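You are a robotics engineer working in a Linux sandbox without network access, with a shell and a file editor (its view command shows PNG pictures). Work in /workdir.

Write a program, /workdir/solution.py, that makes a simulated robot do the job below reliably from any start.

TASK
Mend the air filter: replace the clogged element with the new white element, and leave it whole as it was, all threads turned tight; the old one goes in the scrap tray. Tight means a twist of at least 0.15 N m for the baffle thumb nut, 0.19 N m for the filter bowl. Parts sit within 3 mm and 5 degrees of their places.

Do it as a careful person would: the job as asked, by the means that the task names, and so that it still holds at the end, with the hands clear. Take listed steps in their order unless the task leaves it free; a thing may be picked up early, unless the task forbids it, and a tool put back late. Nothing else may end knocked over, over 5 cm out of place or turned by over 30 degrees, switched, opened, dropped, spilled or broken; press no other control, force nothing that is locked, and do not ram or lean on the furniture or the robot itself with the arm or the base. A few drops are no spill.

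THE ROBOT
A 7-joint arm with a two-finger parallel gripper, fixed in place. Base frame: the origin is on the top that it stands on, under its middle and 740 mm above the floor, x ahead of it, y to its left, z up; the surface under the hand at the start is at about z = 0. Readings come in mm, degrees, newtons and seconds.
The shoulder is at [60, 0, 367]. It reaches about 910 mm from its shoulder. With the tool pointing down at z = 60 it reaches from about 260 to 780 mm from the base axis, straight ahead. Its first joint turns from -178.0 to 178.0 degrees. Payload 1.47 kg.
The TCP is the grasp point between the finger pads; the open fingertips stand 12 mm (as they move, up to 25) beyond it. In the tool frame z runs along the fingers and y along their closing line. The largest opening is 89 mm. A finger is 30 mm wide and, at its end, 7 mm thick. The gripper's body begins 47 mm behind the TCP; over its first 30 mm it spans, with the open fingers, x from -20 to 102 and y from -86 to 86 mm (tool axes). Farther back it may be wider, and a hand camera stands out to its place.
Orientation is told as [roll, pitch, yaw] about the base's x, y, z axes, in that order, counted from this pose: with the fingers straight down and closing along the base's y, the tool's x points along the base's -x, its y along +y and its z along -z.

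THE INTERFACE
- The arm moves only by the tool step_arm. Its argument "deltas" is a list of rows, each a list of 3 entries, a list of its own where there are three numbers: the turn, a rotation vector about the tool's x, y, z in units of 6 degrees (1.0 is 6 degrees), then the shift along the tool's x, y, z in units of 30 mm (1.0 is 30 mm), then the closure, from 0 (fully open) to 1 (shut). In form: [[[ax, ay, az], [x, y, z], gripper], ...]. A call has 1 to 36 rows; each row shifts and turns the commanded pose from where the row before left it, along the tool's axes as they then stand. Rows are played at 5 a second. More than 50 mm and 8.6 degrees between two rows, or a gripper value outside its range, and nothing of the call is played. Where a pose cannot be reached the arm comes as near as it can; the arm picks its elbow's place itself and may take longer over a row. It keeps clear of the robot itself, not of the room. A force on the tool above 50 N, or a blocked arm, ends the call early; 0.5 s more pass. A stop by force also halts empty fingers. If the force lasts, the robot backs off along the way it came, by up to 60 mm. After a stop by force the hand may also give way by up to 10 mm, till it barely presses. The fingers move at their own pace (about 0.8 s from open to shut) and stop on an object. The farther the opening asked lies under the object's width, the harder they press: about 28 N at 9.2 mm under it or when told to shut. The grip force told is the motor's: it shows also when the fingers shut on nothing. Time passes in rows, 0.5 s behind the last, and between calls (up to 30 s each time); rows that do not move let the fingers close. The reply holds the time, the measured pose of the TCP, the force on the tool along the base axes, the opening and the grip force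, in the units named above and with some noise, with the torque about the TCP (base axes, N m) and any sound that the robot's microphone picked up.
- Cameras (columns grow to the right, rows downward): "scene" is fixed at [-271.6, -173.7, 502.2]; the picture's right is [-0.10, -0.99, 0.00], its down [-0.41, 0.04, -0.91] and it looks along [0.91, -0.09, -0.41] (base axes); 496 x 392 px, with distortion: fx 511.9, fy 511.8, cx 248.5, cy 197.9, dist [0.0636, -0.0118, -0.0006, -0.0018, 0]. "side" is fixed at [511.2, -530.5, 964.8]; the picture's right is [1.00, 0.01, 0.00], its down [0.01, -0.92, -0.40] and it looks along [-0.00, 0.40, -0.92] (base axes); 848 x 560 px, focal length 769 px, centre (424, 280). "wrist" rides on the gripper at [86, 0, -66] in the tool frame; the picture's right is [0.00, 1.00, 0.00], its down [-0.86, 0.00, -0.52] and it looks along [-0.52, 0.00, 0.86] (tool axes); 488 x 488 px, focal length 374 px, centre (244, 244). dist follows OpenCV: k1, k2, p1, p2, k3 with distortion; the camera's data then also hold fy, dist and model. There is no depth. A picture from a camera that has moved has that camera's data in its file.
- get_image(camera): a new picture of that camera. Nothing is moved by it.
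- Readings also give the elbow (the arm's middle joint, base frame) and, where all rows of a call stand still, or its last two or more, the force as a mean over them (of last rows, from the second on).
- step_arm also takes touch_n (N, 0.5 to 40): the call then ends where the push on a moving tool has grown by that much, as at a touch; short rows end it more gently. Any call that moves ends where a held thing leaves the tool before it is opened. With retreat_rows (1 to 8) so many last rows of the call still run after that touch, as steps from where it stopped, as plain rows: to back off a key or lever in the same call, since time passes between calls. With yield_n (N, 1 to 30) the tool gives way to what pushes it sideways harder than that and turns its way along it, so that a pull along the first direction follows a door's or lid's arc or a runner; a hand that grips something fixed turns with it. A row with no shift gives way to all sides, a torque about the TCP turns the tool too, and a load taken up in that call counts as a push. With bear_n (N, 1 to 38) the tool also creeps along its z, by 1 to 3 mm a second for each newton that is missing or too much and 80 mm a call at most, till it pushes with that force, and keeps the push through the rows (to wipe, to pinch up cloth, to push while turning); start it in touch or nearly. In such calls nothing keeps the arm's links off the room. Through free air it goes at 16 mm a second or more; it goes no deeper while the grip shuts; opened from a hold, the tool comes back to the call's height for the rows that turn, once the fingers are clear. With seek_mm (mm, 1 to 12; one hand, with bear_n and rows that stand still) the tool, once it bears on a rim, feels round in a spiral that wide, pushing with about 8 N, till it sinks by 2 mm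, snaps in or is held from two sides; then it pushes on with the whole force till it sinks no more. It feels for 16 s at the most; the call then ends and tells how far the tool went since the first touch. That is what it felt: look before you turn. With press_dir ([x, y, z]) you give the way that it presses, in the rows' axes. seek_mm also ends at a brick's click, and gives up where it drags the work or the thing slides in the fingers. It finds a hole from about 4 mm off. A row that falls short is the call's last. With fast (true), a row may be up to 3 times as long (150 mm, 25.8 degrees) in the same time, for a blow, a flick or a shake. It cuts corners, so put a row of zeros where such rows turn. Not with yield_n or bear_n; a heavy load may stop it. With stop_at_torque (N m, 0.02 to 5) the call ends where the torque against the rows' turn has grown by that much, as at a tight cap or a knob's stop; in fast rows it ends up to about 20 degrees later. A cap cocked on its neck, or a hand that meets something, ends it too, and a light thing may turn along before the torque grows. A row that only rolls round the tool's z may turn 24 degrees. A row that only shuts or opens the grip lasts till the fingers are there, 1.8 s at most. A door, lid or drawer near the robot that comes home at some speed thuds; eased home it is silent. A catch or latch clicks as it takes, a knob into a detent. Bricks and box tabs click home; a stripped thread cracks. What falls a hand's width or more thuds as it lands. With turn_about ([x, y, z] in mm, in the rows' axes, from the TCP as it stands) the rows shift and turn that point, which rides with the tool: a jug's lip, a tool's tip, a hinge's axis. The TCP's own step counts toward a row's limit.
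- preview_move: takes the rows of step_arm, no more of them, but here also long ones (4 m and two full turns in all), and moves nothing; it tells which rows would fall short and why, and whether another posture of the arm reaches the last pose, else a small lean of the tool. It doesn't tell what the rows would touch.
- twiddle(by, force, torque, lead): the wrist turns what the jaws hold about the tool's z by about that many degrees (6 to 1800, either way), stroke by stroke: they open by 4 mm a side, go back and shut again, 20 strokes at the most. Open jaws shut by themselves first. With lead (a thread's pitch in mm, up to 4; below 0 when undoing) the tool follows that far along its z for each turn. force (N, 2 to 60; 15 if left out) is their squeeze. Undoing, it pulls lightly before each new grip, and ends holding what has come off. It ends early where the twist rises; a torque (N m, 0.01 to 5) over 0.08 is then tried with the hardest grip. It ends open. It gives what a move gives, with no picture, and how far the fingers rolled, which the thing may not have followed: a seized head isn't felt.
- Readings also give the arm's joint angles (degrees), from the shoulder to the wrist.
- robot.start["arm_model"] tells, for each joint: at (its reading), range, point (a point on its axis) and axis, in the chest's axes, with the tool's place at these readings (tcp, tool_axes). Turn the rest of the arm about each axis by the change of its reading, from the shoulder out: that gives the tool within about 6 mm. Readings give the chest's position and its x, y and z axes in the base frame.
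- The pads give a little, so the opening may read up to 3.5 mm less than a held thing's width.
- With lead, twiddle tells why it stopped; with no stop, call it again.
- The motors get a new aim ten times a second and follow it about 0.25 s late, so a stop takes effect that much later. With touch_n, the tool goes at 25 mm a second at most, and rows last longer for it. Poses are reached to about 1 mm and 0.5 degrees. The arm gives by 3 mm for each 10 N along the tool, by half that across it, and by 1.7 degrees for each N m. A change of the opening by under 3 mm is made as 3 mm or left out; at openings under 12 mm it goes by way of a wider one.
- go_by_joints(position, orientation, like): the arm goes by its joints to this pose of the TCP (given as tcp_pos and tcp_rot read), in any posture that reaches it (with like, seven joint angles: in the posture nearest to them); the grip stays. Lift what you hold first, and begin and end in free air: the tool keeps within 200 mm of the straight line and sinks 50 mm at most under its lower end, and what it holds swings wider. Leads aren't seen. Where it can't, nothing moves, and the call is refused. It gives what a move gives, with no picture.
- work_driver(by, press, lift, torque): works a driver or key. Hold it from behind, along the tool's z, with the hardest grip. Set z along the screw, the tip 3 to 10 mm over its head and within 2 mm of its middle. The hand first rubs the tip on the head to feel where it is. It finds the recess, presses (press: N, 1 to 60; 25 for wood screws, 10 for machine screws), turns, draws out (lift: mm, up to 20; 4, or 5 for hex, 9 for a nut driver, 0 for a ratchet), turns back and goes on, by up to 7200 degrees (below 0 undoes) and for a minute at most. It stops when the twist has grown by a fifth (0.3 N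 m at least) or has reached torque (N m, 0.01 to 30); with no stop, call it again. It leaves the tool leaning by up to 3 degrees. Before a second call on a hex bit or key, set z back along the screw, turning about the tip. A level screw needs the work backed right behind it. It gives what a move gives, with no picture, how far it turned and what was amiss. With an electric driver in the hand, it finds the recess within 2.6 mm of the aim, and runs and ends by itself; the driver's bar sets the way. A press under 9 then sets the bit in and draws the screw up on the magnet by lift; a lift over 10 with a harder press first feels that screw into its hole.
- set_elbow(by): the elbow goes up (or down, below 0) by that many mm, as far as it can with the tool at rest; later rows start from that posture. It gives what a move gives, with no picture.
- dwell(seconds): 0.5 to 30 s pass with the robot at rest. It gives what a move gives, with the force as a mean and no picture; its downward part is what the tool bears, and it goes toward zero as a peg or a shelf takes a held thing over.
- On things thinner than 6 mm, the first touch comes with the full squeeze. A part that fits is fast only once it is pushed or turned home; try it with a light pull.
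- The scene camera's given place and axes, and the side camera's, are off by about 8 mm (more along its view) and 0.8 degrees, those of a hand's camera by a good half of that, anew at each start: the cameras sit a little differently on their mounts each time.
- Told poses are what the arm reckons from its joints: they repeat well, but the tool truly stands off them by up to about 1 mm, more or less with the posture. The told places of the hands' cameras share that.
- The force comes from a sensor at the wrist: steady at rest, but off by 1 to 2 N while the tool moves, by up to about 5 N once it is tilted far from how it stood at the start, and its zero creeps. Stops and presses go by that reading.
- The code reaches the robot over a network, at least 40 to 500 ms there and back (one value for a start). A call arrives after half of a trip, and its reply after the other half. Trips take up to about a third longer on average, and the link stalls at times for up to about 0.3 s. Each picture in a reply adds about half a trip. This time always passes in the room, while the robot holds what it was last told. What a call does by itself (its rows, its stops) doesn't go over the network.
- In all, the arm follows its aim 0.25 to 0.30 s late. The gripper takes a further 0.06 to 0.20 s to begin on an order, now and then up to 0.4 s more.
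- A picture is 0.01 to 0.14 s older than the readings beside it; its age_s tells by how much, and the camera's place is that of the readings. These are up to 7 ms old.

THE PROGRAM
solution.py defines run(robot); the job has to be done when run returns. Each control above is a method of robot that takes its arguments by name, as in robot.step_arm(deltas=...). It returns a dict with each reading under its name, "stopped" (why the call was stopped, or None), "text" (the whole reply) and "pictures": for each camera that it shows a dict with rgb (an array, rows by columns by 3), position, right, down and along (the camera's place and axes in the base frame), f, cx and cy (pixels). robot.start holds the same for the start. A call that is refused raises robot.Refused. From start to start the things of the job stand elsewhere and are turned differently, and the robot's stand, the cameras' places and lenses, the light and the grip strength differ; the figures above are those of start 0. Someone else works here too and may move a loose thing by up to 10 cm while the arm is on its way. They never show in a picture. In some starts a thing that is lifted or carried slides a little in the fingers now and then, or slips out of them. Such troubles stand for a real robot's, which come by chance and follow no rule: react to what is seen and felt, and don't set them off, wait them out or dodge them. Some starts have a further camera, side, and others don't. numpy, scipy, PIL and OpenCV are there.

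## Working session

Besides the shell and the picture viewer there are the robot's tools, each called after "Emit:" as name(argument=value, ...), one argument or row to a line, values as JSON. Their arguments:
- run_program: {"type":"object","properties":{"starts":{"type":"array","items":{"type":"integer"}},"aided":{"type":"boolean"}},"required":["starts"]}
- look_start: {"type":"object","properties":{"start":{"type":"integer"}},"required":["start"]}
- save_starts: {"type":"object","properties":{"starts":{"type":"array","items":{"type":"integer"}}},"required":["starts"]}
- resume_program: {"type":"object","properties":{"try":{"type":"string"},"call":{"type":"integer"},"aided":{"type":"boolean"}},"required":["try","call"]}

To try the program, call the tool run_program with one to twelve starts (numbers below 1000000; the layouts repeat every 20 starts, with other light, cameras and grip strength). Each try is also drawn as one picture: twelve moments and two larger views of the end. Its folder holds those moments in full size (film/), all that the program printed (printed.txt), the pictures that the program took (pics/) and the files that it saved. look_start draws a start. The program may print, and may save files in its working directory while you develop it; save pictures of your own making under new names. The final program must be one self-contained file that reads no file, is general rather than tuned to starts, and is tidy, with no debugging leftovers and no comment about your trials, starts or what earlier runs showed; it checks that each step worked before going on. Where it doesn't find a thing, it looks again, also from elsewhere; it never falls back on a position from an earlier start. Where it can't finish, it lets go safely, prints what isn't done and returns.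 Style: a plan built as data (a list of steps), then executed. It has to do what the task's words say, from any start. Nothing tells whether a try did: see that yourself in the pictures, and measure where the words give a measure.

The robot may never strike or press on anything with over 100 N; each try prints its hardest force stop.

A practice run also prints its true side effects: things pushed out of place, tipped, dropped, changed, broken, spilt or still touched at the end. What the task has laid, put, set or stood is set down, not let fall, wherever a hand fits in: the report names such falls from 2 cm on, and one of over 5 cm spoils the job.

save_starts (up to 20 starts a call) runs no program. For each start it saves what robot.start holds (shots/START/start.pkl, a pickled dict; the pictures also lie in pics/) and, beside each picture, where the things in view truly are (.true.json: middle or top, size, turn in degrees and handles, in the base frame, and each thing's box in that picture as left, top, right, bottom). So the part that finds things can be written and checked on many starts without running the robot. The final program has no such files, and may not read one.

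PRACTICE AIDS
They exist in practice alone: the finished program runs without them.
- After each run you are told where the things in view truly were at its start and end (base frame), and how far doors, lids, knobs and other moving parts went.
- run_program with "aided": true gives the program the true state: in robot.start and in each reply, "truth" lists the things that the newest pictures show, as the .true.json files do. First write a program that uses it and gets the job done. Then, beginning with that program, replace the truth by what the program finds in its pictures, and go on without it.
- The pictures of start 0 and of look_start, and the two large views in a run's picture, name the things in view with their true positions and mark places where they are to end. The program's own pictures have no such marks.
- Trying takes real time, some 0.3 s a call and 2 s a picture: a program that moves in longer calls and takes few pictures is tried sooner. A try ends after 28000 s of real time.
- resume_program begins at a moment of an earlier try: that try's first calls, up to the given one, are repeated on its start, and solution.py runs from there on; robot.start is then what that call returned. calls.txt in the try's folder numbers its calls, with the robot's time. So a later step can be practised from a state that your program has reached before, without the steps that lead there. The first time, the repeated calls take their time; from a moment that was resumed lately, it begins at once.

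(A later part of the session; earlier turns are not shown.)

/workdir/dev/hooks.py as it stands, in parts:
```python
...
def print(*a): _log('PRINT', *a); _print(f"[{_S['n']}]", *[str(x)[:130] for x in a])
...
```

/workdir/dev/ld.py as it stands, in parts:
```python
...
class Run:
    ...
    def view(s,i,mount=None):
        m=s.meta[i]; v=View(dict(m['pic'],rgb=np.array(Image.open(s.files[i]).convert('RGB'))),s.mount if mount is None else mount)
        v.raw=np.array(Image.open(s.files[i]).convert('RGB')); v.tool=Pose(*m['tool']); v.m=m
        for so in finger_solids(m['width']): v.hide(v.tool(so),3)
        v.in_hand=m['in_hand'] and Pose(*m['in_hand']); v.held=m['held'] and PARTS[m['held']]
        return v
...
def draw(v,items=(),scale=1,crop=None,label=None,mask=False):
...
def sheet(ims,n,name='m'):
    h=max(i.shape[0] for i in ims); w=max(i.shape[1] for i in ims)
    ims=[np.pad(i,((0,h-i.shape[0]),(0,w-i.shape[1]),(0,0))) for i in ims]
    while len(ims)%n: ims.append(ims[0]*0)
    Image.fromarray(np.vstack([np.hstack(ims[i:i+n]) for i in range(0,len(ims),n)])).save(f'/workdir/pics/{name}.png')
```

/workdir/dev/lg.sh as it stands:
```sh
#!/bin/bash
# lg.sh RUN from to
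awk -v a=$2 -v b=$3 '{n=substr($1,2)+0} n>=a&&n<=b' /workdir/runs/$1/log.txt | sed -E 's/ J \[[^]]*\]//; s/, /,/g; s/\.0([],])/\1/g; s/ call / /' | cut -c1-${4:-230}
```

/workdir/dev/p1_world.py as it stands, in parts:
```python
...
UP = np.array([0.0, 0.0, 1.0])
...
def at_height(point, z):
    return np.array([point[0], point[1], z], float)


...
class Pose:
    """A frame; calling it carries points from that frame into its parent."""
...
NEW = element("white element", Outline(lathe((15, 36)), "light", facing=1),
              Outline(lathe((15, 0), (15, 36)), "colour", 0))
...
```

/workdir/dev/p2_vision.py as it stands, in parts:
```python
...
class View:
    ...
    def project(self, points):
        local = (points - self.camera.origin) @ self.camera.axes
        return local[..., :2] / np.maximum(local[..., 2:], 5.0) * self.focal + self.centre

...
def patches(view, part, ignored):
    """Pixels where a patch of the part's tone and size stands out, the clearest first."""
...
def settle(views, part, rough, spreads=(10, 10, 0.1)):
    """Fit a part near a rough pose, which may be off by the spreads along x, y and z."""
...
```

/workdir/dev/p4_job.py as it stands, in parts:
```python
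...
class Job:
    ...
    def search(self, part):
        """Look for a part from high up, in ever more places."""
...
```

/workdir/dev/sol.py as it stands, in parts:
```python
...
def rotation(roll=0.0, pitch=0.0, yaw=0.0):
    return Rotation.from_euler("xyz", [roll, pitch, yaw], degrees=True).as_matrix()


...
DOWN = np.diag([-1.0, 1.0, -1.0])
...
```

Emit:
run_program(
  starts=[11,12,13,14,15,16,17,18,19,20,21,22],
  aided=true,
)

```text
start 11: the program ran to its end; ended at 455 s after 271 calls; force stops 0; side effects: none; picture: runs/012_start11/film.png
truly, at the start (base frame, mm): white element middle [579.0, 374.0, 18.0], turned 174.0 degrees; baffle thumb nut middle [510.0, 290.0, 99.0], turned 0.0 degrees; filter bowl middle [510.0, 290.0, 95.0], turned 0.0 degrees; clogged element middle [510.0, 290.0, 72.0], turned 0.0 degrees; scrap tray top [315.0, 330.0, 4.0], turned 180.0 degrees
truly, at the end (base frame, mm): white element middle [510.0, 290.0, 72.0], turned 151.0 degrees; baffle thumb nut middle [510.0, 290.0, 99.0], turned -144.0 degrees; filter bowl middle [510.0, 290.0, 95.0], turned -113.0 degrees; clogged element middle [316.0, 327.0, 22.0], turned 29.0 degrees; scrap tray top [315.0, 330.0, 4.0], turned 180.0 degrees; leaflet middle [436.0, 557.0, 133.0], turned 2.0 degrees; scrap tray middle [315.0, 330.0, 15.0], turned 0.0 degrees
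[226] The baffle thumb nut is tight at 0.29 N m.
[269] The filter bowl is tight at 0.33 N m.
[271] Done: the filter has its new element and is screwed tight.

start 12: the program ran to its end; ended at 499 s after 293 calls; force stops 0; side effects: none; picture: runs/012_start12/film.png
truly, at the start (base frame, mm): white element middle [699.0, -260.0, 18.0], turned -169.0 degrees; baffle thumb nut middle [566.0, -156.0, 99.0], turned -45.0 degrees; filter bowl middle [566.0, -156.0, 95.0], turned -45.0 degrees; clogged element middle [566.0, -156.0, 72.0], turned -45.0 degrees; scrap tray top [456.0, 11.0, 4.0], turned 135.0 degrees; scrap tray middle [456.0, 11.0, 15.0], turned -45.0 degrees; fuse cover middle [357.0, 124.0, 16.0], turned 39.0 degrees; leaflet middle [765.0, 32.0, 133.0], turned -51.0 degrees
truly, at the end (base frame, mm): white element middle [566.0, -156.0, 72.0], turned -164.0 degrees; baffle thumb nut middle [566.0, -156.0, 99.0], turned 173.0 degrees; filter bowl middle [566.0, -156.0, 95.0], turned -163.0 degrees; clogged element middle [454.0, 8.0, 22.0], turned -7.0 degrees; scrap tray top [456.0, 11.0, 4.0], turned 135.0 degrees; leaflet middle [765.0, 32.0, 133.0], turned -51.0 degrees; scrap tray middle [456.0, 11.0, 15.0], turned -45.0 degrees
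[158] Trouble: the baffle thumb nut is no longer between the fingers.
[243] The baffle thumb nut is tight at 0.25 N m.
[291] The filter bowl is tight at 0.32 N m.
[293] Done: the filter has its new element and is screwed tight.

start 13: the program ran to its end; ended at 606 s after 268 calls; force stops 0; side effects: none; picture: runs/012_start13/film.png
truly, at the start (base frame, mm): white element middle [474.0, -52.0, 18.0], turned 7.0 degrees; baffle thumb nut middle [424.0, -156.0, 99.0], turned -45.0 degrees; filter bowl middle [424.0, -156.0, 95.0], turned -45.0 degrees; clogged element middle [424.0, -156.0, 72.0], turned -45.0 degrees; scrap tray top [315.0, 11.0, 4.0], turned 135.0 degrees; leaflet middle [542.0, 95.0, 133.0], turned -40.0 degrees; fuse cover middle [216.0, 124.0, 16.0], turned 39.0 degrees; scrap tray middle [315.0, 11.0, 15.0], turned -45.0 degrees; beige fuse middle [235.0, 257.0, 16.0], turned 45.0 degrees; red fuse middle [210.0, 231.0, 16.0], turned 45.0 degrees; grey terminal block middle [182.0, 203.0, 17.0], turned -45.0 degrees
truly, at the end (base frame, mm): white element middle [425.0, -156.0, 72.0], turned 132.0 degrees; baffle thumb nut middle [424.0, -156.0, 99.0], turned -169.0 degrees; filter bowl middle [424.0, -156.0, 95.0], turned -159.0 degrees; clogged element middle [313.0, 9.0, 22.0], turned 0.0 degrees; scrap tray top [315.0, 11.0, 4.0], turned 135.0 degrees; leaflet middle [542.0, 95.0, 133.0], turned -40.0 degrees; scrap tray middle [315.0, 11.0, 15.0], turned -45.0 degrees
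[221] The baffle thumb nut is tight at 0.27 N m.
[266] The filter bowl is tight at 0.34 N m.
[268] Done: the filter has its new element and is screwed tight.

start 14: the program ran to its end; ended at 500 s after 276 calls; force stops 0; side effects: none; picture: runs/012_start14/film.png
truly, at the start (base frame, mm): white element middle [660.0, -182.0, 18.0], turned 180.0 degrees; baffle thumb nut middle [566.0, -156.0, 99.0], turned -45.0 degrees; filter bowl middle [566.0, -156.0, 95.0], turned -45.0 degrees; clogged element middle [566.0, -156.0, 72.0], turned -45.0 degrees; scrap tray top [456.0, 11.0, 4.0], turned 135.0 degrees; scrap tray middle [456.0, 11.0, 15.0], turned -45.0 degrees
truly, at the end (base frame, mm): white element middle [565.0, -155.0, 72.0], turned 179.0 degrees; baffle thumb nut middle [566.0, -156.0, 99.0], turned 163.0 degrees; filter bowl middle [566.0, -156.0, 95.0], turned -160.0 degrees; clogged element middle [455.0, 9.0, 22.0], turned -7.0 degrees; scrap tray top [456.0, 11.0, 4.0], turned 135.0 degrees; leaflet middle [795.0, -74.0, 133.0], turned -47.0 degrees; scrap tray middle [456.0, 11.0, 15.0], turned -45.0 degrees
[229] The baffle thumb nut is tight at 0.29 N m.
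[273] The filter bowl is tight at 0.32 N m.
[276] Done: the filter has its new element and is screwed tight.

start 15: the program ran to its end; ended at 475 s after 267 calls; force stops 0; side effects: none; picture: runs/012_start15/film.png
truly, at the start (base frame, mm): white element middle [549.0, -90.0, 18.0], turned -145.0 degrees; baffle thumb nut middle [495.0, -156.0, 99.0], turned -45.0 degrees; filter bowl middle [495.0, -156.0, 95.0], turned -45.0 degrees; clogged element middle [495.0, -156.0, 72.0], turned -45.0 degrees; scrap tray top [385.0, 11.0, 4.0], turned 135.0 degrees
truly, at the end (base frame, mm): white element middle [495.0, -156.0, 72.0], turned -64.0 degrees; baffle thumb nut middle [495.0, -156.0, 99.0], turned 106.0 degrees; filter bowl middle [495.0, -156.0, 95.0], turned -154.0 degrees; clogged element middle [383.0, 8.0, 22.0], turned -4.0 degrees; scrap tray top [385.0, 11.0, 4.0], turned 135.0 degrees; leaflet middle [679.0, -12.0, 133.0], turned -49.0 degrees; scrap tray middle [385.0, 11.0, 15.0], turned -45.0 degrees
[221] The baffle thumb nut is tight at 0.29 N m.
[264] The filter bowl is tight at 0.36 N m.
[267] Done: the filter has its new element and is screwed tight.

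start 16: the program ran to its end; ended at 614 s after 314 calls; force stops 0; side effects: none; picture: runs/012_start16/film.png
truly, at the start (base frame, mm): white element middle [589.0, -209.0, 18.0], turned 64.0 degrees; baffle thumb nut middle [495.0, -156.0, 99.0], turned -45.0 degrees; filter bowl middle [495.0, -156.0, 95.0], turned -45.0 degrees; clogged element middle [495.0, -156.0, 72.0], turned -45.0 degrees; scrap tray top [385.0, 11.0, 4.0], turned 135.0 degrees; scrap tray middle [385.0, 11.0, 15.0], turned -45.0 degrees; leaflet middle [734.0, -45.0, 133.0], turned -55.0 degrees
truly, at the end (base frame, mm): white element middle [495.0, -155.0, 72.0], turned 77.0 degrees; baffle thumb nut middle [495.0, -156.0, 99.0], turned -171.0 degrees; filter bowl middle [495.0, -156.0, 95.0], turned -160.0 degrees; clogged element middle [382.0, 7.0, 22.0], turned -176.0 degrees; scrap tray top [385.0, 11.0, 4.0], turned 135.0 degrees; leaflet middle [734.0, -45.0, 133.0], turned -55.0 degrees; scrap tray middle [385.0, 11.0, 15.0], turned -45.0 degrees
[117] Trouble: the arm did not get there (stopped in row 10: the held thing left the tool; the commanded pose is now the measured one).
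[179] Trouble: the arm did not get there (stopped in row 4: the held thing left the tool; the commanded pose is now the measured one).
[268] The baffle thumb nut is tight at 0.26 N m.
[311] The filter bowl is tight at 0.32 N m.
[314] Done: the filter has its new element and is screwed tight.

start 17: the program ran to its end; ended at 475 s after 270 calls; force stops 0; side effects: none; picture: runs/012_start17/film.png
truly, at the start (base frame, mm): white element middle [607.0, 341.0, 18.0], turned 149.0 degrees; baffle thumb nut middle [510.0, 290.0, 99.0], turned 0.0 degrees; filter bowl middle [510.0, 290.0, 95.0], turned 0.0 degrees; clogged element middle [510.0, 290.0, 72.0], turned 0.0 degrees; scrap tray top [315.0, 330.0, 4.0], turned -180.0 degrees; scrap tray middle [315.0, 330.0, 15.0], turned 0.0 degrees; fuse cover middle [165.0, 340.0, 16.0], turned 84.0 degrees; grey terminal block middle [85.0, 373.0, 17.0], turned 0.0 degrees; red fuse middle [85.0, 412.0, 16.0], turned 90.0 degrees; green terminal block middle [85.0, 327.0, 17.0], turned 0.0 degrees; leaflet middle [505.0, 566.0, 133.0], turned 6.0 degrees; parts holder middle [85.0, 360.0, 7.0], turned 0.0 degrees; orange terminal block middle [85.0, 281.0, 17.0], turned 0.0 degrees
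truly, at the end (base frame, mm): white element middle [510.0, 291.0, 72.0], turned 148.0 degrees; baffle thumb nut middle [510.0, 290.0, 99.0], turned -138.0 degrees; filter bowl middle [510.0, 290.0, 95.0], turned 48.0 degrees; clogged element middle [314.0, 330.0, 22.0], turned 40.0 degrees; scrap tray top [315.0, 330.0, 4.0], turned 180.0 degrees; leaflet middle [505.0, 566.0, 133.0], turned 6.0 degrees; scrap tray middle [315.0, 330.0, 15.0], turned 0.0 degrees
[222] The baffle thumb nut is tight at 0.25 N m.
[268] The filter bowl is tight at 0.34 N m.
[270] Done: the filter has its new element and is screwed tight.

start 18: the program ran to its end; ended at 531 s after 268 calls; force stops 0; side effects: none; picture: runs/012_start18/film.png
truly, at the start (base frame, mm): white element middle [550.0, -224.0, 18.0], turned 79.0 degrees; baffle thumb nut middle [424.0, -156.0, 99.0], turned -45.0 degrees; filter bowl middle [424.0, -156.0, 95.0], turned -45.0 degrees; clogged element middle [424.0, -156.0, 72.0], turned -45.0 degrees; scrap tray top [315.0, 11.0, 4.0], turned 135.0 degrees; leaflet middle [614.0, 76.0, 133.0], turned -49.0 degrees; scrap tray middle [315.0, 11.0, 15.0], turned -45.0 degrees
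truly, at the end (base frame, mm): white element middle [425.0, -156.0, 72.0], turned 81.0 degrees; baffle thumb nut middle [424.0, -156.0, 99.0], turned -173.0 degrees; filter bowl middle [424.0, -156.0, 95.0], turned -159.0 degrees; clogged element middle [312.0, 7.0, 22.0], turned 1.0 degrees; scrap tray top [315.0, 11.0, 4.0], turned 135.0 degrees; scrap tray middle [315.0, 11.0, 15.0], turned -45.0 degrees; leaflet middle [614.0, 76.0, 133.0], turned -49.0 degrees
[222] The baffle thumb nut is tight at 0.29 N m.
[265] The filter bowl is tight at 0.32 N m.
[268] Done: the filter has its new element and is screwed tight.

start 19: the program ran to its end; ended at 528 s after 310 calls; force stops 0; side effects: none; picture: runs/012_start19/film.png
truly, at the start (base frame, mm): white element middle [542.0, -178.0, 18.0], turned -100.0 degrees; baffle thumb nut middle [460.0, -120.0, 99.0], turned -45.0 degrees; filter bowl middle [460.0, -120.0, 95.0], turned -45.0 degrees; clogged element middle [460.0, -120.0, 72.0], turned -45.0 degrees; scrap tray top [350.0, 46.0, 4.0], turned 135.0 degrees; scrap tray middle [350.0, 46.0, 15.0], turned -45.0 degrees; leaflet middle [688.0, -58.0, 133.0], turned -56.0 degrees; fuse cover middle [251.0, 159.0, 16.0], turned 39.0 degrees
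truly, at the end (base frame, mm): white element middle [460.0, -121.0, 72.0], turned -76.0 degrees; baffle thumb nut middle [460.0, -120.0, 99.0], turned -135.0 degrees; filter bowl middle [460.0, -120.0, 95.0], turned -157.0 degrees; clogged element middle [349.0, 44.0, 22.0], turned -1.0 degrees; scrap tray top [350.0, 46.0, 4.0], turned 135.0 degrees; leaflet middle [688.0, -58.0, 133.0], turned -56.0 degrees; scrap tray middle [350.0, 46.0, 15.0], turned -45.0 degrees
[163] Trouble: the arm did not get there (stopped in row 12: the held thing left the tool; the commanded pose is now the measured one).
[182] Trouble: the baffle thumb nut is no longer between the fingers.
[264] The baffle thumb nut is tight at 0.27 N m.
[307] The filter bowl is tight at 0.31 N m.
[310] Done: the filter has its new element and is screwed tight.

start 20: the program ran to its end; ended at 450 s after 268 calls; force stops 0; side effects: none; picture: runs/012_start20/film.png
truly, at the start (base frame, mm): white element middle [618.0, -147.0, 18.0], turned 108.0 degrees; baffle thumb nut middle [495.0, -226.0, 99.0], turned -45.0 degrees; filter bowl middle [495.0, -226.0, 95.0], turned -45.0 degrees; clogged element middle [495.0, -226.0, 72.0], turned -45.0 degrees; scrap tray top [385.0, -60.0, 4.0], turned 135.0 degrees; beige fuse middle [306.0, 186.0, 16.0], turned 45.0 degrees; red fuse middle [281.0, 161.0, 16.0], turned 45.0 degrees; grey terminal block middle [253.0, 133.0, 17.0], turned -45.0 degrees; fuse cover middle [286.0, 53.0, 16.0], turned 39.0 degrees; green terminal block middle [220.0, 100.0, 17.0], turned -45.0 degrees; parts holder middle [244.0, 124.0, 7.0], turned -45.0 degrees; orange terminal block middle [188.0, 68.0, 17.0], turned -45.0 degrees
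truly, at the end (base frame, mm): white element middle [495.0, -227.0, 72.0], turned 166.0 degrees; baffle thumb nut middle [495.0, -226.0, 99.0], turned -164.0 degrees; filter bowl middle [495.0, -226.0, 95.0], turned -158.0 degrees; clogged element middle [383.0, -63.0, 22.0], turned 2.0 degrees; scrap tray top [385.0, -60.0, 4.0], turned 135.0 degrees; scrap tray middle [385.0, -60.0, 15.0], turned -45.0 degrees; leaflet middle [780.0, -92.0, 133.0], turned -44.0 degrees
[217] The baffle thumb nut is tight at 0.23 N m.
[266] The filter bowl is tight at 0.32 N m.
[268] Done: the filter has its new element and is screwed tight.

start 21: the program ran to its end; ended at 557 s after 320 calls; force stops 0; side effects: none; picture: runs/012_start21/film.png
truly, at the start (base frame, mm): white element middle [510.0, -99.0, 18.0], turned 127.0 degrees; baffle thumb nut middle [424.0, -156.0, 99.0], turned -45.0 degrees; filter bowl middle [424.0, -156.0, 95.0], turned -45.0 degrees; clogged element middle [424.0, -156.0, 72.0], turned -45.0 degrees; scrap tray top [315.0, 11.0, 4.0], turned 135.0 degrees
truly, at the end (base frame, mm): white element middle [510.0, -99.0, 18.0], turned 127.0 degrees; baffle thumb nut middle [424.0, -156.0, 99.0], turned -46.0 degrees; filter bowl middle [423.0, -149.0, 104.0], turned 156.0 degrees; clogged element middle [424.0, -156.0, 72.0], turned -45.0 degrees; scrap tray top [315.0, 11.0, 4.0], turned 135.0 degrees; leaflet middle [598.0, 66.0, 133.0], turned -39.0 degrees; scrap tray middle [315.0, 11.0, 15.0], turned -45.0 degrees
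[38] Trouble: the arm did not get there (stopped in row 8: the held thing left the tool; the commanded pose is now the measured one).
[209] Trouble: the filter bowl does not show clearly.
[318] Trouble: the filter bowl is nowhere to be seen.
[320] Not done: set the filter bowl aside; unscrew the thumb nut; set the thumb nut aside; put the clogged element in the scrap tray; pu

start 22: the program ran to its end; ended at 520 s after 276 calls; force stops 0; side effects: none; picture: runs/012_start22/film.png
truly, at the start (base frame, mm): white element middle [246.0, -680.0, 18.0], turned -49.0 degrees; baffle thumb nut middle [290.0, -510.0, 99.0], turned -90.0 degrees; filter bowl middle [290.0, -510.0, 95.0], turned -90.0 degrees; clogged element middle [290.0, -510.0, 72.0], turned -90.0 degrees; scrap tray top [330.0, -315.0, 4.0], turned 90.0 degrees
truly, at the end (base frame, mm): white element middle [291.0, -510.0, 72.0], turned -41.0 degrees; baffle thumb nut middle [290.0, -510.0, 99.0], turned 147.0 degrees; filter bowl middle [290.0, -510.0, 95.0], turned 158.0 degrees; clogged element middle [329.0, -315.0, 22.0], turned -54.0 degrees; scrap tray top [330.0, -315.0, 4.0], turned 90.0 degrees; leaflet middle [554.0, -587.0, 133.0], turned -88.0 degrees; scrap tray middle [330.0, -315.0, 15.0], turned -90.0 degrees
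[228] The baffle thumb nut is tight at 0.28 N m.
[273] The filter bowl is tight at 0.31 N m.
[276] Done: the filter has its new element and is screwed tight.
```

```bash
cd /workdir/runs; grep -h 'SEE held' 01[12]_*/log.txt | sed -E 's/, /,/g; s/\.0([],])/\1/g' | awk '{print $1,$5,$6,$7,$8,$9,$10,$11,$12,$13}' | grep -v -E '^xx' | python3 -c "
import sys,re
rows=[l for l in sys.stdin]
for l in rows:
    t=int(re.search(r',(\d+)\)\s*$',l).group(1))
    if t>0 or 'False' in l: print(l.strip())
print(len(rows))"
```

```text
[116 clogged element True [-0.7,0,40.3] [0.021,-0.002,-1] ([329,-215.6,26.5],1.2,42) true ([330,-216,45],27,1)
[42 filter bowl True [-0.4,0,59] [0.005,-0.002,-1] ([681.2,-122.9,27.2],0.2,126) true ([680,-123,75],25,2)
[126 clogged element True [-1,0,41] [0.022,0.003,-1] ([451.9,7,27.2],1.7,78) true ([453,8,46],28,1)
[166 baffle thumb nut True [-0.4,0,28.2] [0.003,0.005,-1] ([559,240.3,126],0.5,100) true ([559,240,136],126,1)
[100 baffle thumb nut True [0.4,0,30.4] [-0.004,0,-1] ([589.7,-335.3,25.5],0.2,107) true ([590,-335,34],24,1)
[236 filter bowl True [0.2,0,60.7] [-0.002,-0.003,-1] ([510.1,289.8,128.7],0.5,177) true ([510,290,178],129,1)
[40 filter bowl True [0.2,0,58.7] [0.002,-0.002,-1] ([465.5,-29.7,27],0.8,159) true ([466,-30,75],26,1)
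[146 white element True [0.1,0,38.6] [0.002,-0.002,-1] ([461.4,-119.8,122.5],0.4,24) true ([460,-120,140],122,1)
[199 baffle thumb nut True [-0.4,0,31.8] [0.002,0.003,-1] ([460.8,-120.9,123.2],0.4,130) true ([460,-120,133],123,1)
[276 filter bowl True [-0.7,0,58.3] [0.022,0.005,-1] ([461.4,-122.4,130.6],1.5,83) true ([461,-123,178],128,1)
[121 clogged element False [0.1,0,39] [0,0.003,-1] ([328.7,-315.6,28.3],0.1,37) true ([328,-315,44],26,0)
111
```

```bash
cd /workdir/runs; L=../dev/lg.sh; $L 012_start16 114 127 260 | grep -v -E 'PIC|settle'; echo; $L 012_start16 177 189 260| grep -v -E 'PIC|settle'; echo;  $L 012_start19 161 182 260| grep -v -E 'PIC|settle|look_around'; echo; $L 012_start21 35 40 280; tail -n 12 012_start16/printed.txt | cut -c1-300
```

```text
[114 240s] scrap>take>grip_on_filter>straddle [495,-154.7,94.4] [0,-0.1,160.4] F [-0.4,0.1,0.4] Tz -0.01 w 50.4 0.0 
[115 242s] scrap>take>grip_on_filter>grip>open_to [495,-154.8,94.4] [0,-0.1,160.4] F [-0.4,0,0.5] Tz -0.01 w 30.0 27.8 
[116 246s] scrap>take>lift>feel [494.3,-154.5,155.7] [0,-0.1,160.3] F [-0.4,0.2,0.2] Tz -0.02 w 30.0 27.8 ([495,-155,133],115,0)
[117 249s] scrap>locate_tray>travel [416.9,-36.3,192.2] [0.1,0.2,-170.2] F [-0.2,0.3,0.4] Tz -0.02 w 0.0 16.9 heard: thud stopped in row 10: the held thing left the tool; the commanded pose is now the measured one ([594,-105,18],0,0)
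[117 249s] PRINT Trouble: the arm did not get there (stopped in row 10: the held thing left the tool; the commanded pose is now the measured one).
[118 250s] regroup [417.1,-36.4,192.1] [0,0.1,-170.3] F [-0.2,0.3,0.5] Tz -0.02 w 0.0 17.3 ([594,-105,18],0,0)
[119 253s] scrap>take>find>open_to [417.1,-36.4,192] [0,0.1,-170.3] F [-0.3,0.3,0.3] Tz -0.02 w 88.8 0.0 
[120 257s] scrap>take>find>search>look_around>travel [416.6,-36.8,230] [0.1,0.2,-65.6] F [-0.2,0.2,0.4] Tz -0.02 w 88.8 0.0 
[122 259s] scrap>take>find>search>look_around>travel [416.6,-36.3,230.1] [-0.1,0,174] F [-0.2,0.4,0.5] Tz -0.02 w 88.8 0.1 
[124 262s] scrap>take>find>search>look_around>travel [416.3,-36.4,229.6] [-0.2,-0.1,54.1] F [-0.1,0.3,0.3] Tz -0.01 w 88.8 0.0 
[125 262s] SEE spot clogged element ([594.3,-105.4,-0],0,0) true ([594,-105,18],0,0)
[126 266s] scrap>take>find>travel [593.8,-105.5,109.9] [0,0,68.7] F [-0.4,0.4,0.4] Tz -0.03 w 88.8 0.0 
[127 266s] SEE spot clogged element ([594.1,-104.6,0],0,0) true ([594,-105,18],0,0)

[178 344s] put_on>take>lift>feel [590.6,-336.5,43.8] [0,0.1,147.2] F [-0.3,0.5,0.1] Tz -0.02 w 23.9 27.9 ([591,-337,22],12,0)
[179 346s] put_on>travel [589.9,-336.7,118.8] [0,0.1,147.2] F [-0.4,0.4,0] Tz -0.02 w 0.0 20.8 stopped in row 4: the held thing left the tool; the commanded pose is now the measured one ([589,-338,10],0,0)
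[179 346s] PRINT Trouble: the arm did not get there (stopped in row 4: the held thing left the tool; the commanded pose is now the measured one).
[180 348s] regroup [590,-336.7,118.8] [0,0.1,147.2] F [-0.4,0.5,0.4] Tz -0.02 w 0.0 20.5 ([589,-338,10],0,0)
[181 352s] regroup>feel [590.2,-336.3,184.7] [0,0.1,147.2] F [-0.3,0.4,0.3] Tz -0.01 w 0.0 20.7 
[182 354s] put_on>find>open_to [590.1,-336.4,184.3] [0,0.1,147.2] F [-0.5,0.7,0.3] Tz -0.01 w 88.8 0.0 
[183 358s] put_on>find>search>look_around>travel [590,-336.7,229.8] [0.1,0.1,27.4] F [-0.4,0.2,0.6] Tz -0.01 w 88.8 0.2 
[185 361s] put_on>find>search>look_around>travel [589.9,-335.8,229.7] [-0.1,0,148] F [-0.3,1,0.5] Tz -0.02 w 88.8 0.0 
[186 362s] put_on>find>search>look_around>travel [589.8,-336.7,230.1] [0,0,147.1] F [-0.3,0.4,0.4] Tz -0.02 w 88.8 0.0 
[188 365s] put_on>find>search>look_around>travel [589.8,-337.1,230.1] [0.1,0,-92.7] F [-0.6,0.4,0.3] Tz 0.0 w 88.8 0.0 
[189 365s] SEE spot baffle thumb nut ([589.1,-337.5,-0.3],0,0) true ([589,-338,10],0,0)

[162 279s] put_on>take>lift>feel [600.3,-299.5,42.8] [-0.2,-0.2,150.7] F [0.7,-0.1,0] Tz -0.02 w 24.4 27.4 ([600,-300,21],12,0)
[163 282s] put_on>travel [551.6,-237,154.3] [0.1,0,-163.2] F [0.7,0,0.1] Tz -0.02 w 0.0 19.9 heard: thud stopped in row 12: the held thing left the tool; the commanded pose is now the measured one ([571,-257,10],0,0)
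[163 282s] PRINT Trouble: the arm did not get there (stopped in row 12: the held thing left the tool; the commanded pose is now the measured one).
[164 283s] regroup [551.7,-237.1,154.2] [0,0,-163.3] F [0.5,-0.1,-0.1] Tz -0.01 w 0.0 20.2 ([571,-257,10],0,0)
[165 285s] regroup>feel [551.1,-237.2,185.1] [0,0,-163.3] F [0.6,-0.2,0.1] Tz -0.02 w 0.0 20.5 
[166 287s] put_on>find>open_to [551.2,-237.2,184.8] [-0.1,0,-163.3] F [0.7,-0.2,0.1] Tz -0.02 w 88.9 0.0 
[172 294s] SEE spot baffle thumb nut ([572.5,-256.8,-0],0,0) true ([571,-257,10],0,0)
[173 299s] put_on>find>travel [573.2,-256.5,110.5] [0.1,-0.1,153.3] F [1.1,-0.2,0] Tz -0.03 w 88.9 0.1 
[174 299s] SEE spot baffle thumb nut ([571.4,-257.5,-0],0,0) true ([571,-257,10],0,0)
[175 300s] put_on>take>find>travel [571.5,-257.4,109.9] [0.1,0,153.2] F [0.4,0.1,0.1] Tz -0.01 w 88.9 0.2 
[176 300s] SEE spot baffle thumb nut ([571.5,-257.6,-0],0,0) true ([571,-257,10],0,0)
[177 302s] put_on>take>straddle>open_to [571.6,-257.3,109.9] [0.1,0,153.2] F [0.5,-0.3,0.1] Tz -0.01 w 44.0 0.1 
[178 303s] put_on>take>straddle>travel [572.5,-257.8,54.5] [0.1,0,153.2] F [0.6,-0.2,0.1] Tz -0.01 w 44.0 0.0 
[179 304s] put_on>take>straddle>travel [570.6,-257,54] [0.1,0,153.2] F [0.7,0,0] Tz -0.02 w 44.0 0.1 
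[180 306s] put_on>take>straddle>feel [571.2,-257.4,30.5] [0.2,0,153.2] F [0.6,-0.3,0.1] Tz -0.02 w 44.0 0.1 
[181 307s] put_on>take>straddle [571,-257.4,31.9] [-0.2,0.3,153.2] F [0.5,0.3,0.2] Tz -0.02 w 44.0 0.1 
[182 307s] PRINT Trouble: the baffle thumb nut is no longer between the fingers.

[35 74s] unscrew [424.8,-155.7,113.2] [0.1,0,-83] F [0.3,-0.5,-0.4] Tz 0.0 w 49.6 27.6 ([424,-155,102],53,0)
[36 76s] unscrew>feel [424.2,-155.3,122.5] [0.1,0.1,-83.2] F [0.4,-0.1,-0.5] Tz 0.0 w 49.6 27.7 ([424,-155,111],62,0)
[37 80s] unscrew>lift>feel [424.4,-155.3,183.8] [0.1,0.1,-83.2] F [0.3,-0.2,-0.6] Tz -0.01 w 49.2 26.9 ([424,-154,144],94,2)
[38 82s] park>travel [463.2,-193.7,188.7] [-0.5,0,-124.6] F [0.2,0,0.2] Tz 0.01 w 16.0 3.0 stopped in row 8: the held thing left the tool; the commanded pose is now the measured one ([443,-173,124],63,36)
[38 82s] PRINT Trouble: the arm did not get there (stopped in row 8: the held thing left the tool; the commanded pose is now the measured one).
[39 84s] regroup [464.5,-194.6,190.6] [-0.2,0,-124.6] F [0.7,-0.7,3.1] Tz -0.01 w 0.0 23.1 ([445,-174,124],63,38)
[40 86s] park>take>find>open_to [463.6,-193.8,188.7] [-0.6,0.2,-124.6] F [0.3,-0.1,-0.1] Tz -0.01 w 88.8 0.1 
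[117] Trouble: the arm did not get there (stopped in row 10: the held thing left the tool; the commanded pose is now the measured one).
[179] Trouble: the arm did not get there (stopped in row 4: the held thing left the tool; the commanded pose is now the measured one).
[268] The baffle thumb nut is tight at 0.26 N m.
[311] The filter bowl is tight at 0.32 N m.
[314] Done: the filter has its new element and is screwed tight.
```

View /workdir/runs/012_start21/film.png

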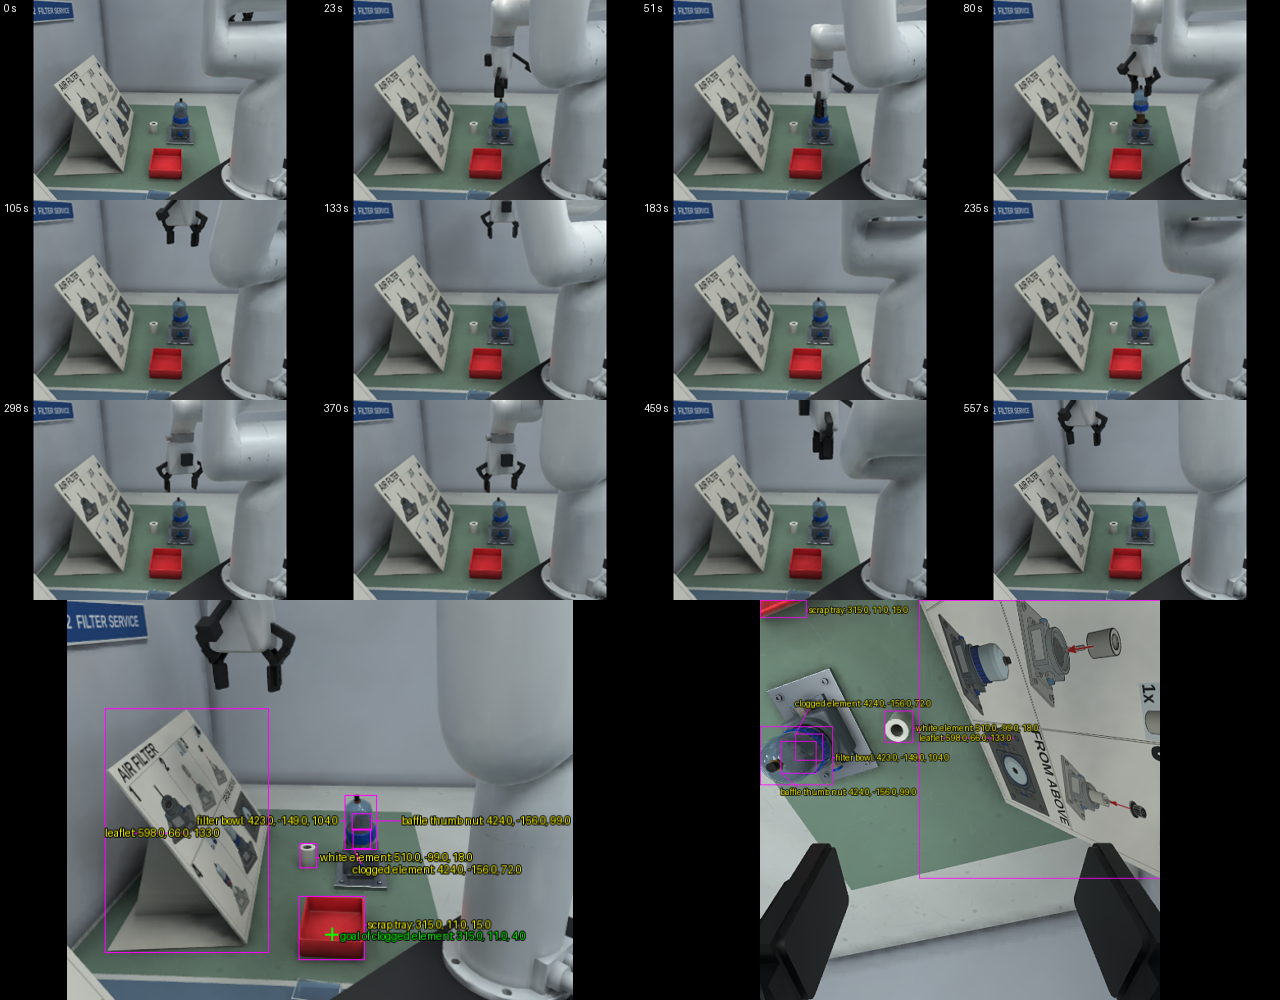

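```bash
cd /workdir; cat > dev/slides.py <<'E'
import re,glob,sys,numpy as np
sys.path.insert(0,'/workdir/dev')
from sol import rotation,DOWN
for f in sorted(glob.glob(f'/workdir/runs/{sys.argv[1]}/log.txt')):
    prev=None
    for l in open(f):
        m=re.match(r'\[(\d+) (\d+)s\] call (\S*) (\[.*?\]) (\[.*?\]) .* w ([\d.]+) .*\((\[[^\]]*\]), (-?[\d.]+), (\d+)\)$',l.strip())
        if ' call ' not in l: continue
        if not m: prev=None; continue
        p,r,c=[np.array(eval(m.group(i))) for i in (4,5,7)]
        d=(c-p)@(rotation(*r)@DOWN); cur=np.r_[d,int(m.group(9))]
        if prev is not None and np.abs(cur-prev).max()>2.2: print(f.split('/')[-2],m.group(1),m.group(3)[-34:],prev.round(),'->',cur.round(),'w',m.group(6),'z',p[2])
        prev=cur
E
python3 dev/slides.py '01[012]_*' | cut -c1-170
```

```text
010_start0 248 put_on>press [-1. -0. 11.  3.] -> [-0.  0. 12.  0.] w 49.1 z 112.5
010_start0 255 put_on>travel [0. 0. 9. 0.] -> [-3. -0. 16.  0.] w 48.8 z 116.9
010_start0 261 give_up>park>travel [-4.  0. 17.  0.] -> [-3. -0. 16.  3.] w 48.8 z 180.4
010_start0 263 give_up>park>set_down>travel [-3. -0. 16.  3.] -> [-4.  0. 17.  0.] w 48.8 z 80.0
010_start1 105 scrap>locate_tray>travel [ 0.  0. 25.  0.] -> [ 1.  0. 22.  0.] w 28.8 z 192.3
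010_start2 100 park>set_down [ 0.  1. 22.  0.] -> [-0. -0. 22.  3.] w 23.9 z 42.8
011_start3 100 park>travel [ 0. -0. 22.  0.] -> [-0. -1. 19.  0.] w 24.2 z 152.9
011_start5 39 unscrew>lift>feel [ 0.  1. 10.  0.] -> [-1.  1. 13.  0.] w 49.1 z 182.5
011_start6 165 put_on>travel [ 0.  1. 22.  0.] -> [-1. -0. 18.  1.] w 23.9 z 154.2
012_start13 98 park>set_down>travel [ 0. -0. 22.  0.] -> [-0. -0. 18.  0.] w 24.1 z 57.4
012_start15 232 put_on>travel [-0.  0. 11.  0.] -> [-1.  1. 14.  0.] w 49.2 z 189.6
012_start16 117 scrap>locate_tray>travel [ 1.  0. 23.  0.] -> [162.  98. 175.   0.] w 0.0 z 192.2
012_start16 179 put_on>travel [ 1.  0. 22.  0.] -> [ -0.   2. 109.   0.] w 0.0 z 118.8
012_start19 163 put_on>travel [ 0.  1. 22.  0.] -> [ 13.  25. 144.   0.] w 0.0 z 154.3
012_start21 37 unscrew>lift>feel [ 0. -0. 12.  0.] -> [ 1. -0. 40.  2.] w 49.2 z 183.8
012_start21 38 park>travel [ 1. -0. 40.  2.] -> [  6. -28.  65.  36.] w 16.0 z 188.7
```

```bash
cd /workdir/runs; L=../dev/lg.sh; for r in 011_start7 012_start12 012_start19; do grep -B7 -A0 'no longer' $r/log.txt | grep -E 'settle|spot' | cut -c1-150; done; echo; grep -H 'spot.*None' 01[12]_*/log.txt | grep -v start21 | cut -c1-130 | awk 'NR<14'
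```

```text
[132 221s] SEE spot white element ([560.3, -147.5, -0.1], 0.0, 0) true ([560.0, -148.0, 18.0], 0.0, 0)
[137 226s] settle white element ([560.3, -147.5, -0.1], 0.0, 0) 0.0 true ([601.0, -209.0, 18.0], 0.0, 0)
[153 264s] SEE spot baffle thumb nut ([683.6, -123.0, 0.0], 0.0, 0) true ([683.0, -123.0, 10.0], 0.0, 0)
[158 269s] settle baffle thumb nut ([683.6, -123.0, 0.0], 0.0, 0) 0.0 true ([671.0, -197.0, 10.0], 0.0, 0)
[182 307s] settle baffle thumb nut ([571.5, -257.6, -0.0], 0.0, 0) 0.0 true ([580.0, -162.0, 10.0], 0.0, 0)

011_start8/log.txt:[18 27s] SEE spot white element None true ([650.0, 164.0, 18.0], 0.0, 0)
011_start8/log.txt:[25 45s] SEE spot white element None true ([650.0, 164.0, 18.0], 0.0, 0)
011_start8/log.txt:[34 59s] SEE spot white element None true ([650.0, 164.0, 18.0], 0.0, 0)
011_start8/log.txt:[41 70s] SEE spot white element None true ([650.0, 164.0, 18.0], 0.0, 0)
011_start8/log.txt:[164 325s] SEE spot white element None true ([650.0, 164.0, 18.0], 0.0, 0)
011_start8/log.txt:[176 347s] SEE spot white element None true ([582.0, 179.0, 18.0], 0.0, 0)
011_start9/log.txt:[16 19s] SEE spot white element None true ([464.0, -319.0, 18.0], 0.0, 0)
011_start9/log.txt:[24 36s] SEE spot white element None true ([464.0, -319.0, 18.0], 0.0, 0)
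011_start9/log.txt:[32 46s] SEE spot white element None true ([464.0, -319.0, 18.0], 0.0, 0)
011_start9/log.txt:[154 286s] SEE spot white element None true ([464.0, -319.0, 18.0], 0.0, 0)
011_start9/log.txt:[166 306s] SEE spot white element None true ([464.0, -319.0, 18.0], 0.0, 0)
011_start9/log.txt:[175 322s] SEE spot white element None true ([464.0, -319.0, 18.0], 0.0, 0)
011_start9/log.txt:[185 340s] SEE spot white element None true ([464.0, -319.0, 18.0], 0.0, 0)
```

```bash
cd /workdir && cat > dev/v1.py <<'E'
from ld import *
ims=[]
for n,calls in (('011_start8',(0,164,176)),('011_start9',(0,154))):
    r=Run(n)
    for i,m in enumerate(r.meta):
        if i<3 or m['n'] in calls or (n=='011_start9' and i in(6,7,8,9)):
            v=r.view(i); t=r.meta[max(i,8)]['truth'].get(NEW.name); p=Pose(at_height(t['centre'],0)); c=v.project(p(18*UP))
            if 10<c[0]<478 and 10<c[1]<478:
                c=np.clip(c,100,388); print(n,i,settle([v],NEW,p)[1],len(patches(v,NEW,[])))
                ims.append(draw(v,[],1.5,(c[0]-100,c[1]-100,c[0]+100,c[1]+100),f'{n} {i}'))
sheet(ims,5)
E
python3 dev/v1.py
```

```text
011_start8 1 0.9076923076923077 8
011_start8 2 0.8888888888888888 8
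011_start8 28 0.8010204081632653 7
011_start8 32 0.844559585492228 8
011_start9 1 0.8674698795180723 8
011_start9 2 0.9125 8
011_start9 7 0.905511811023622 8
011_start9 8 0.8888888888888888 8
011_start9 9 0.9285714285714286 8
011_start9 25 0.7072072072072072 8
```

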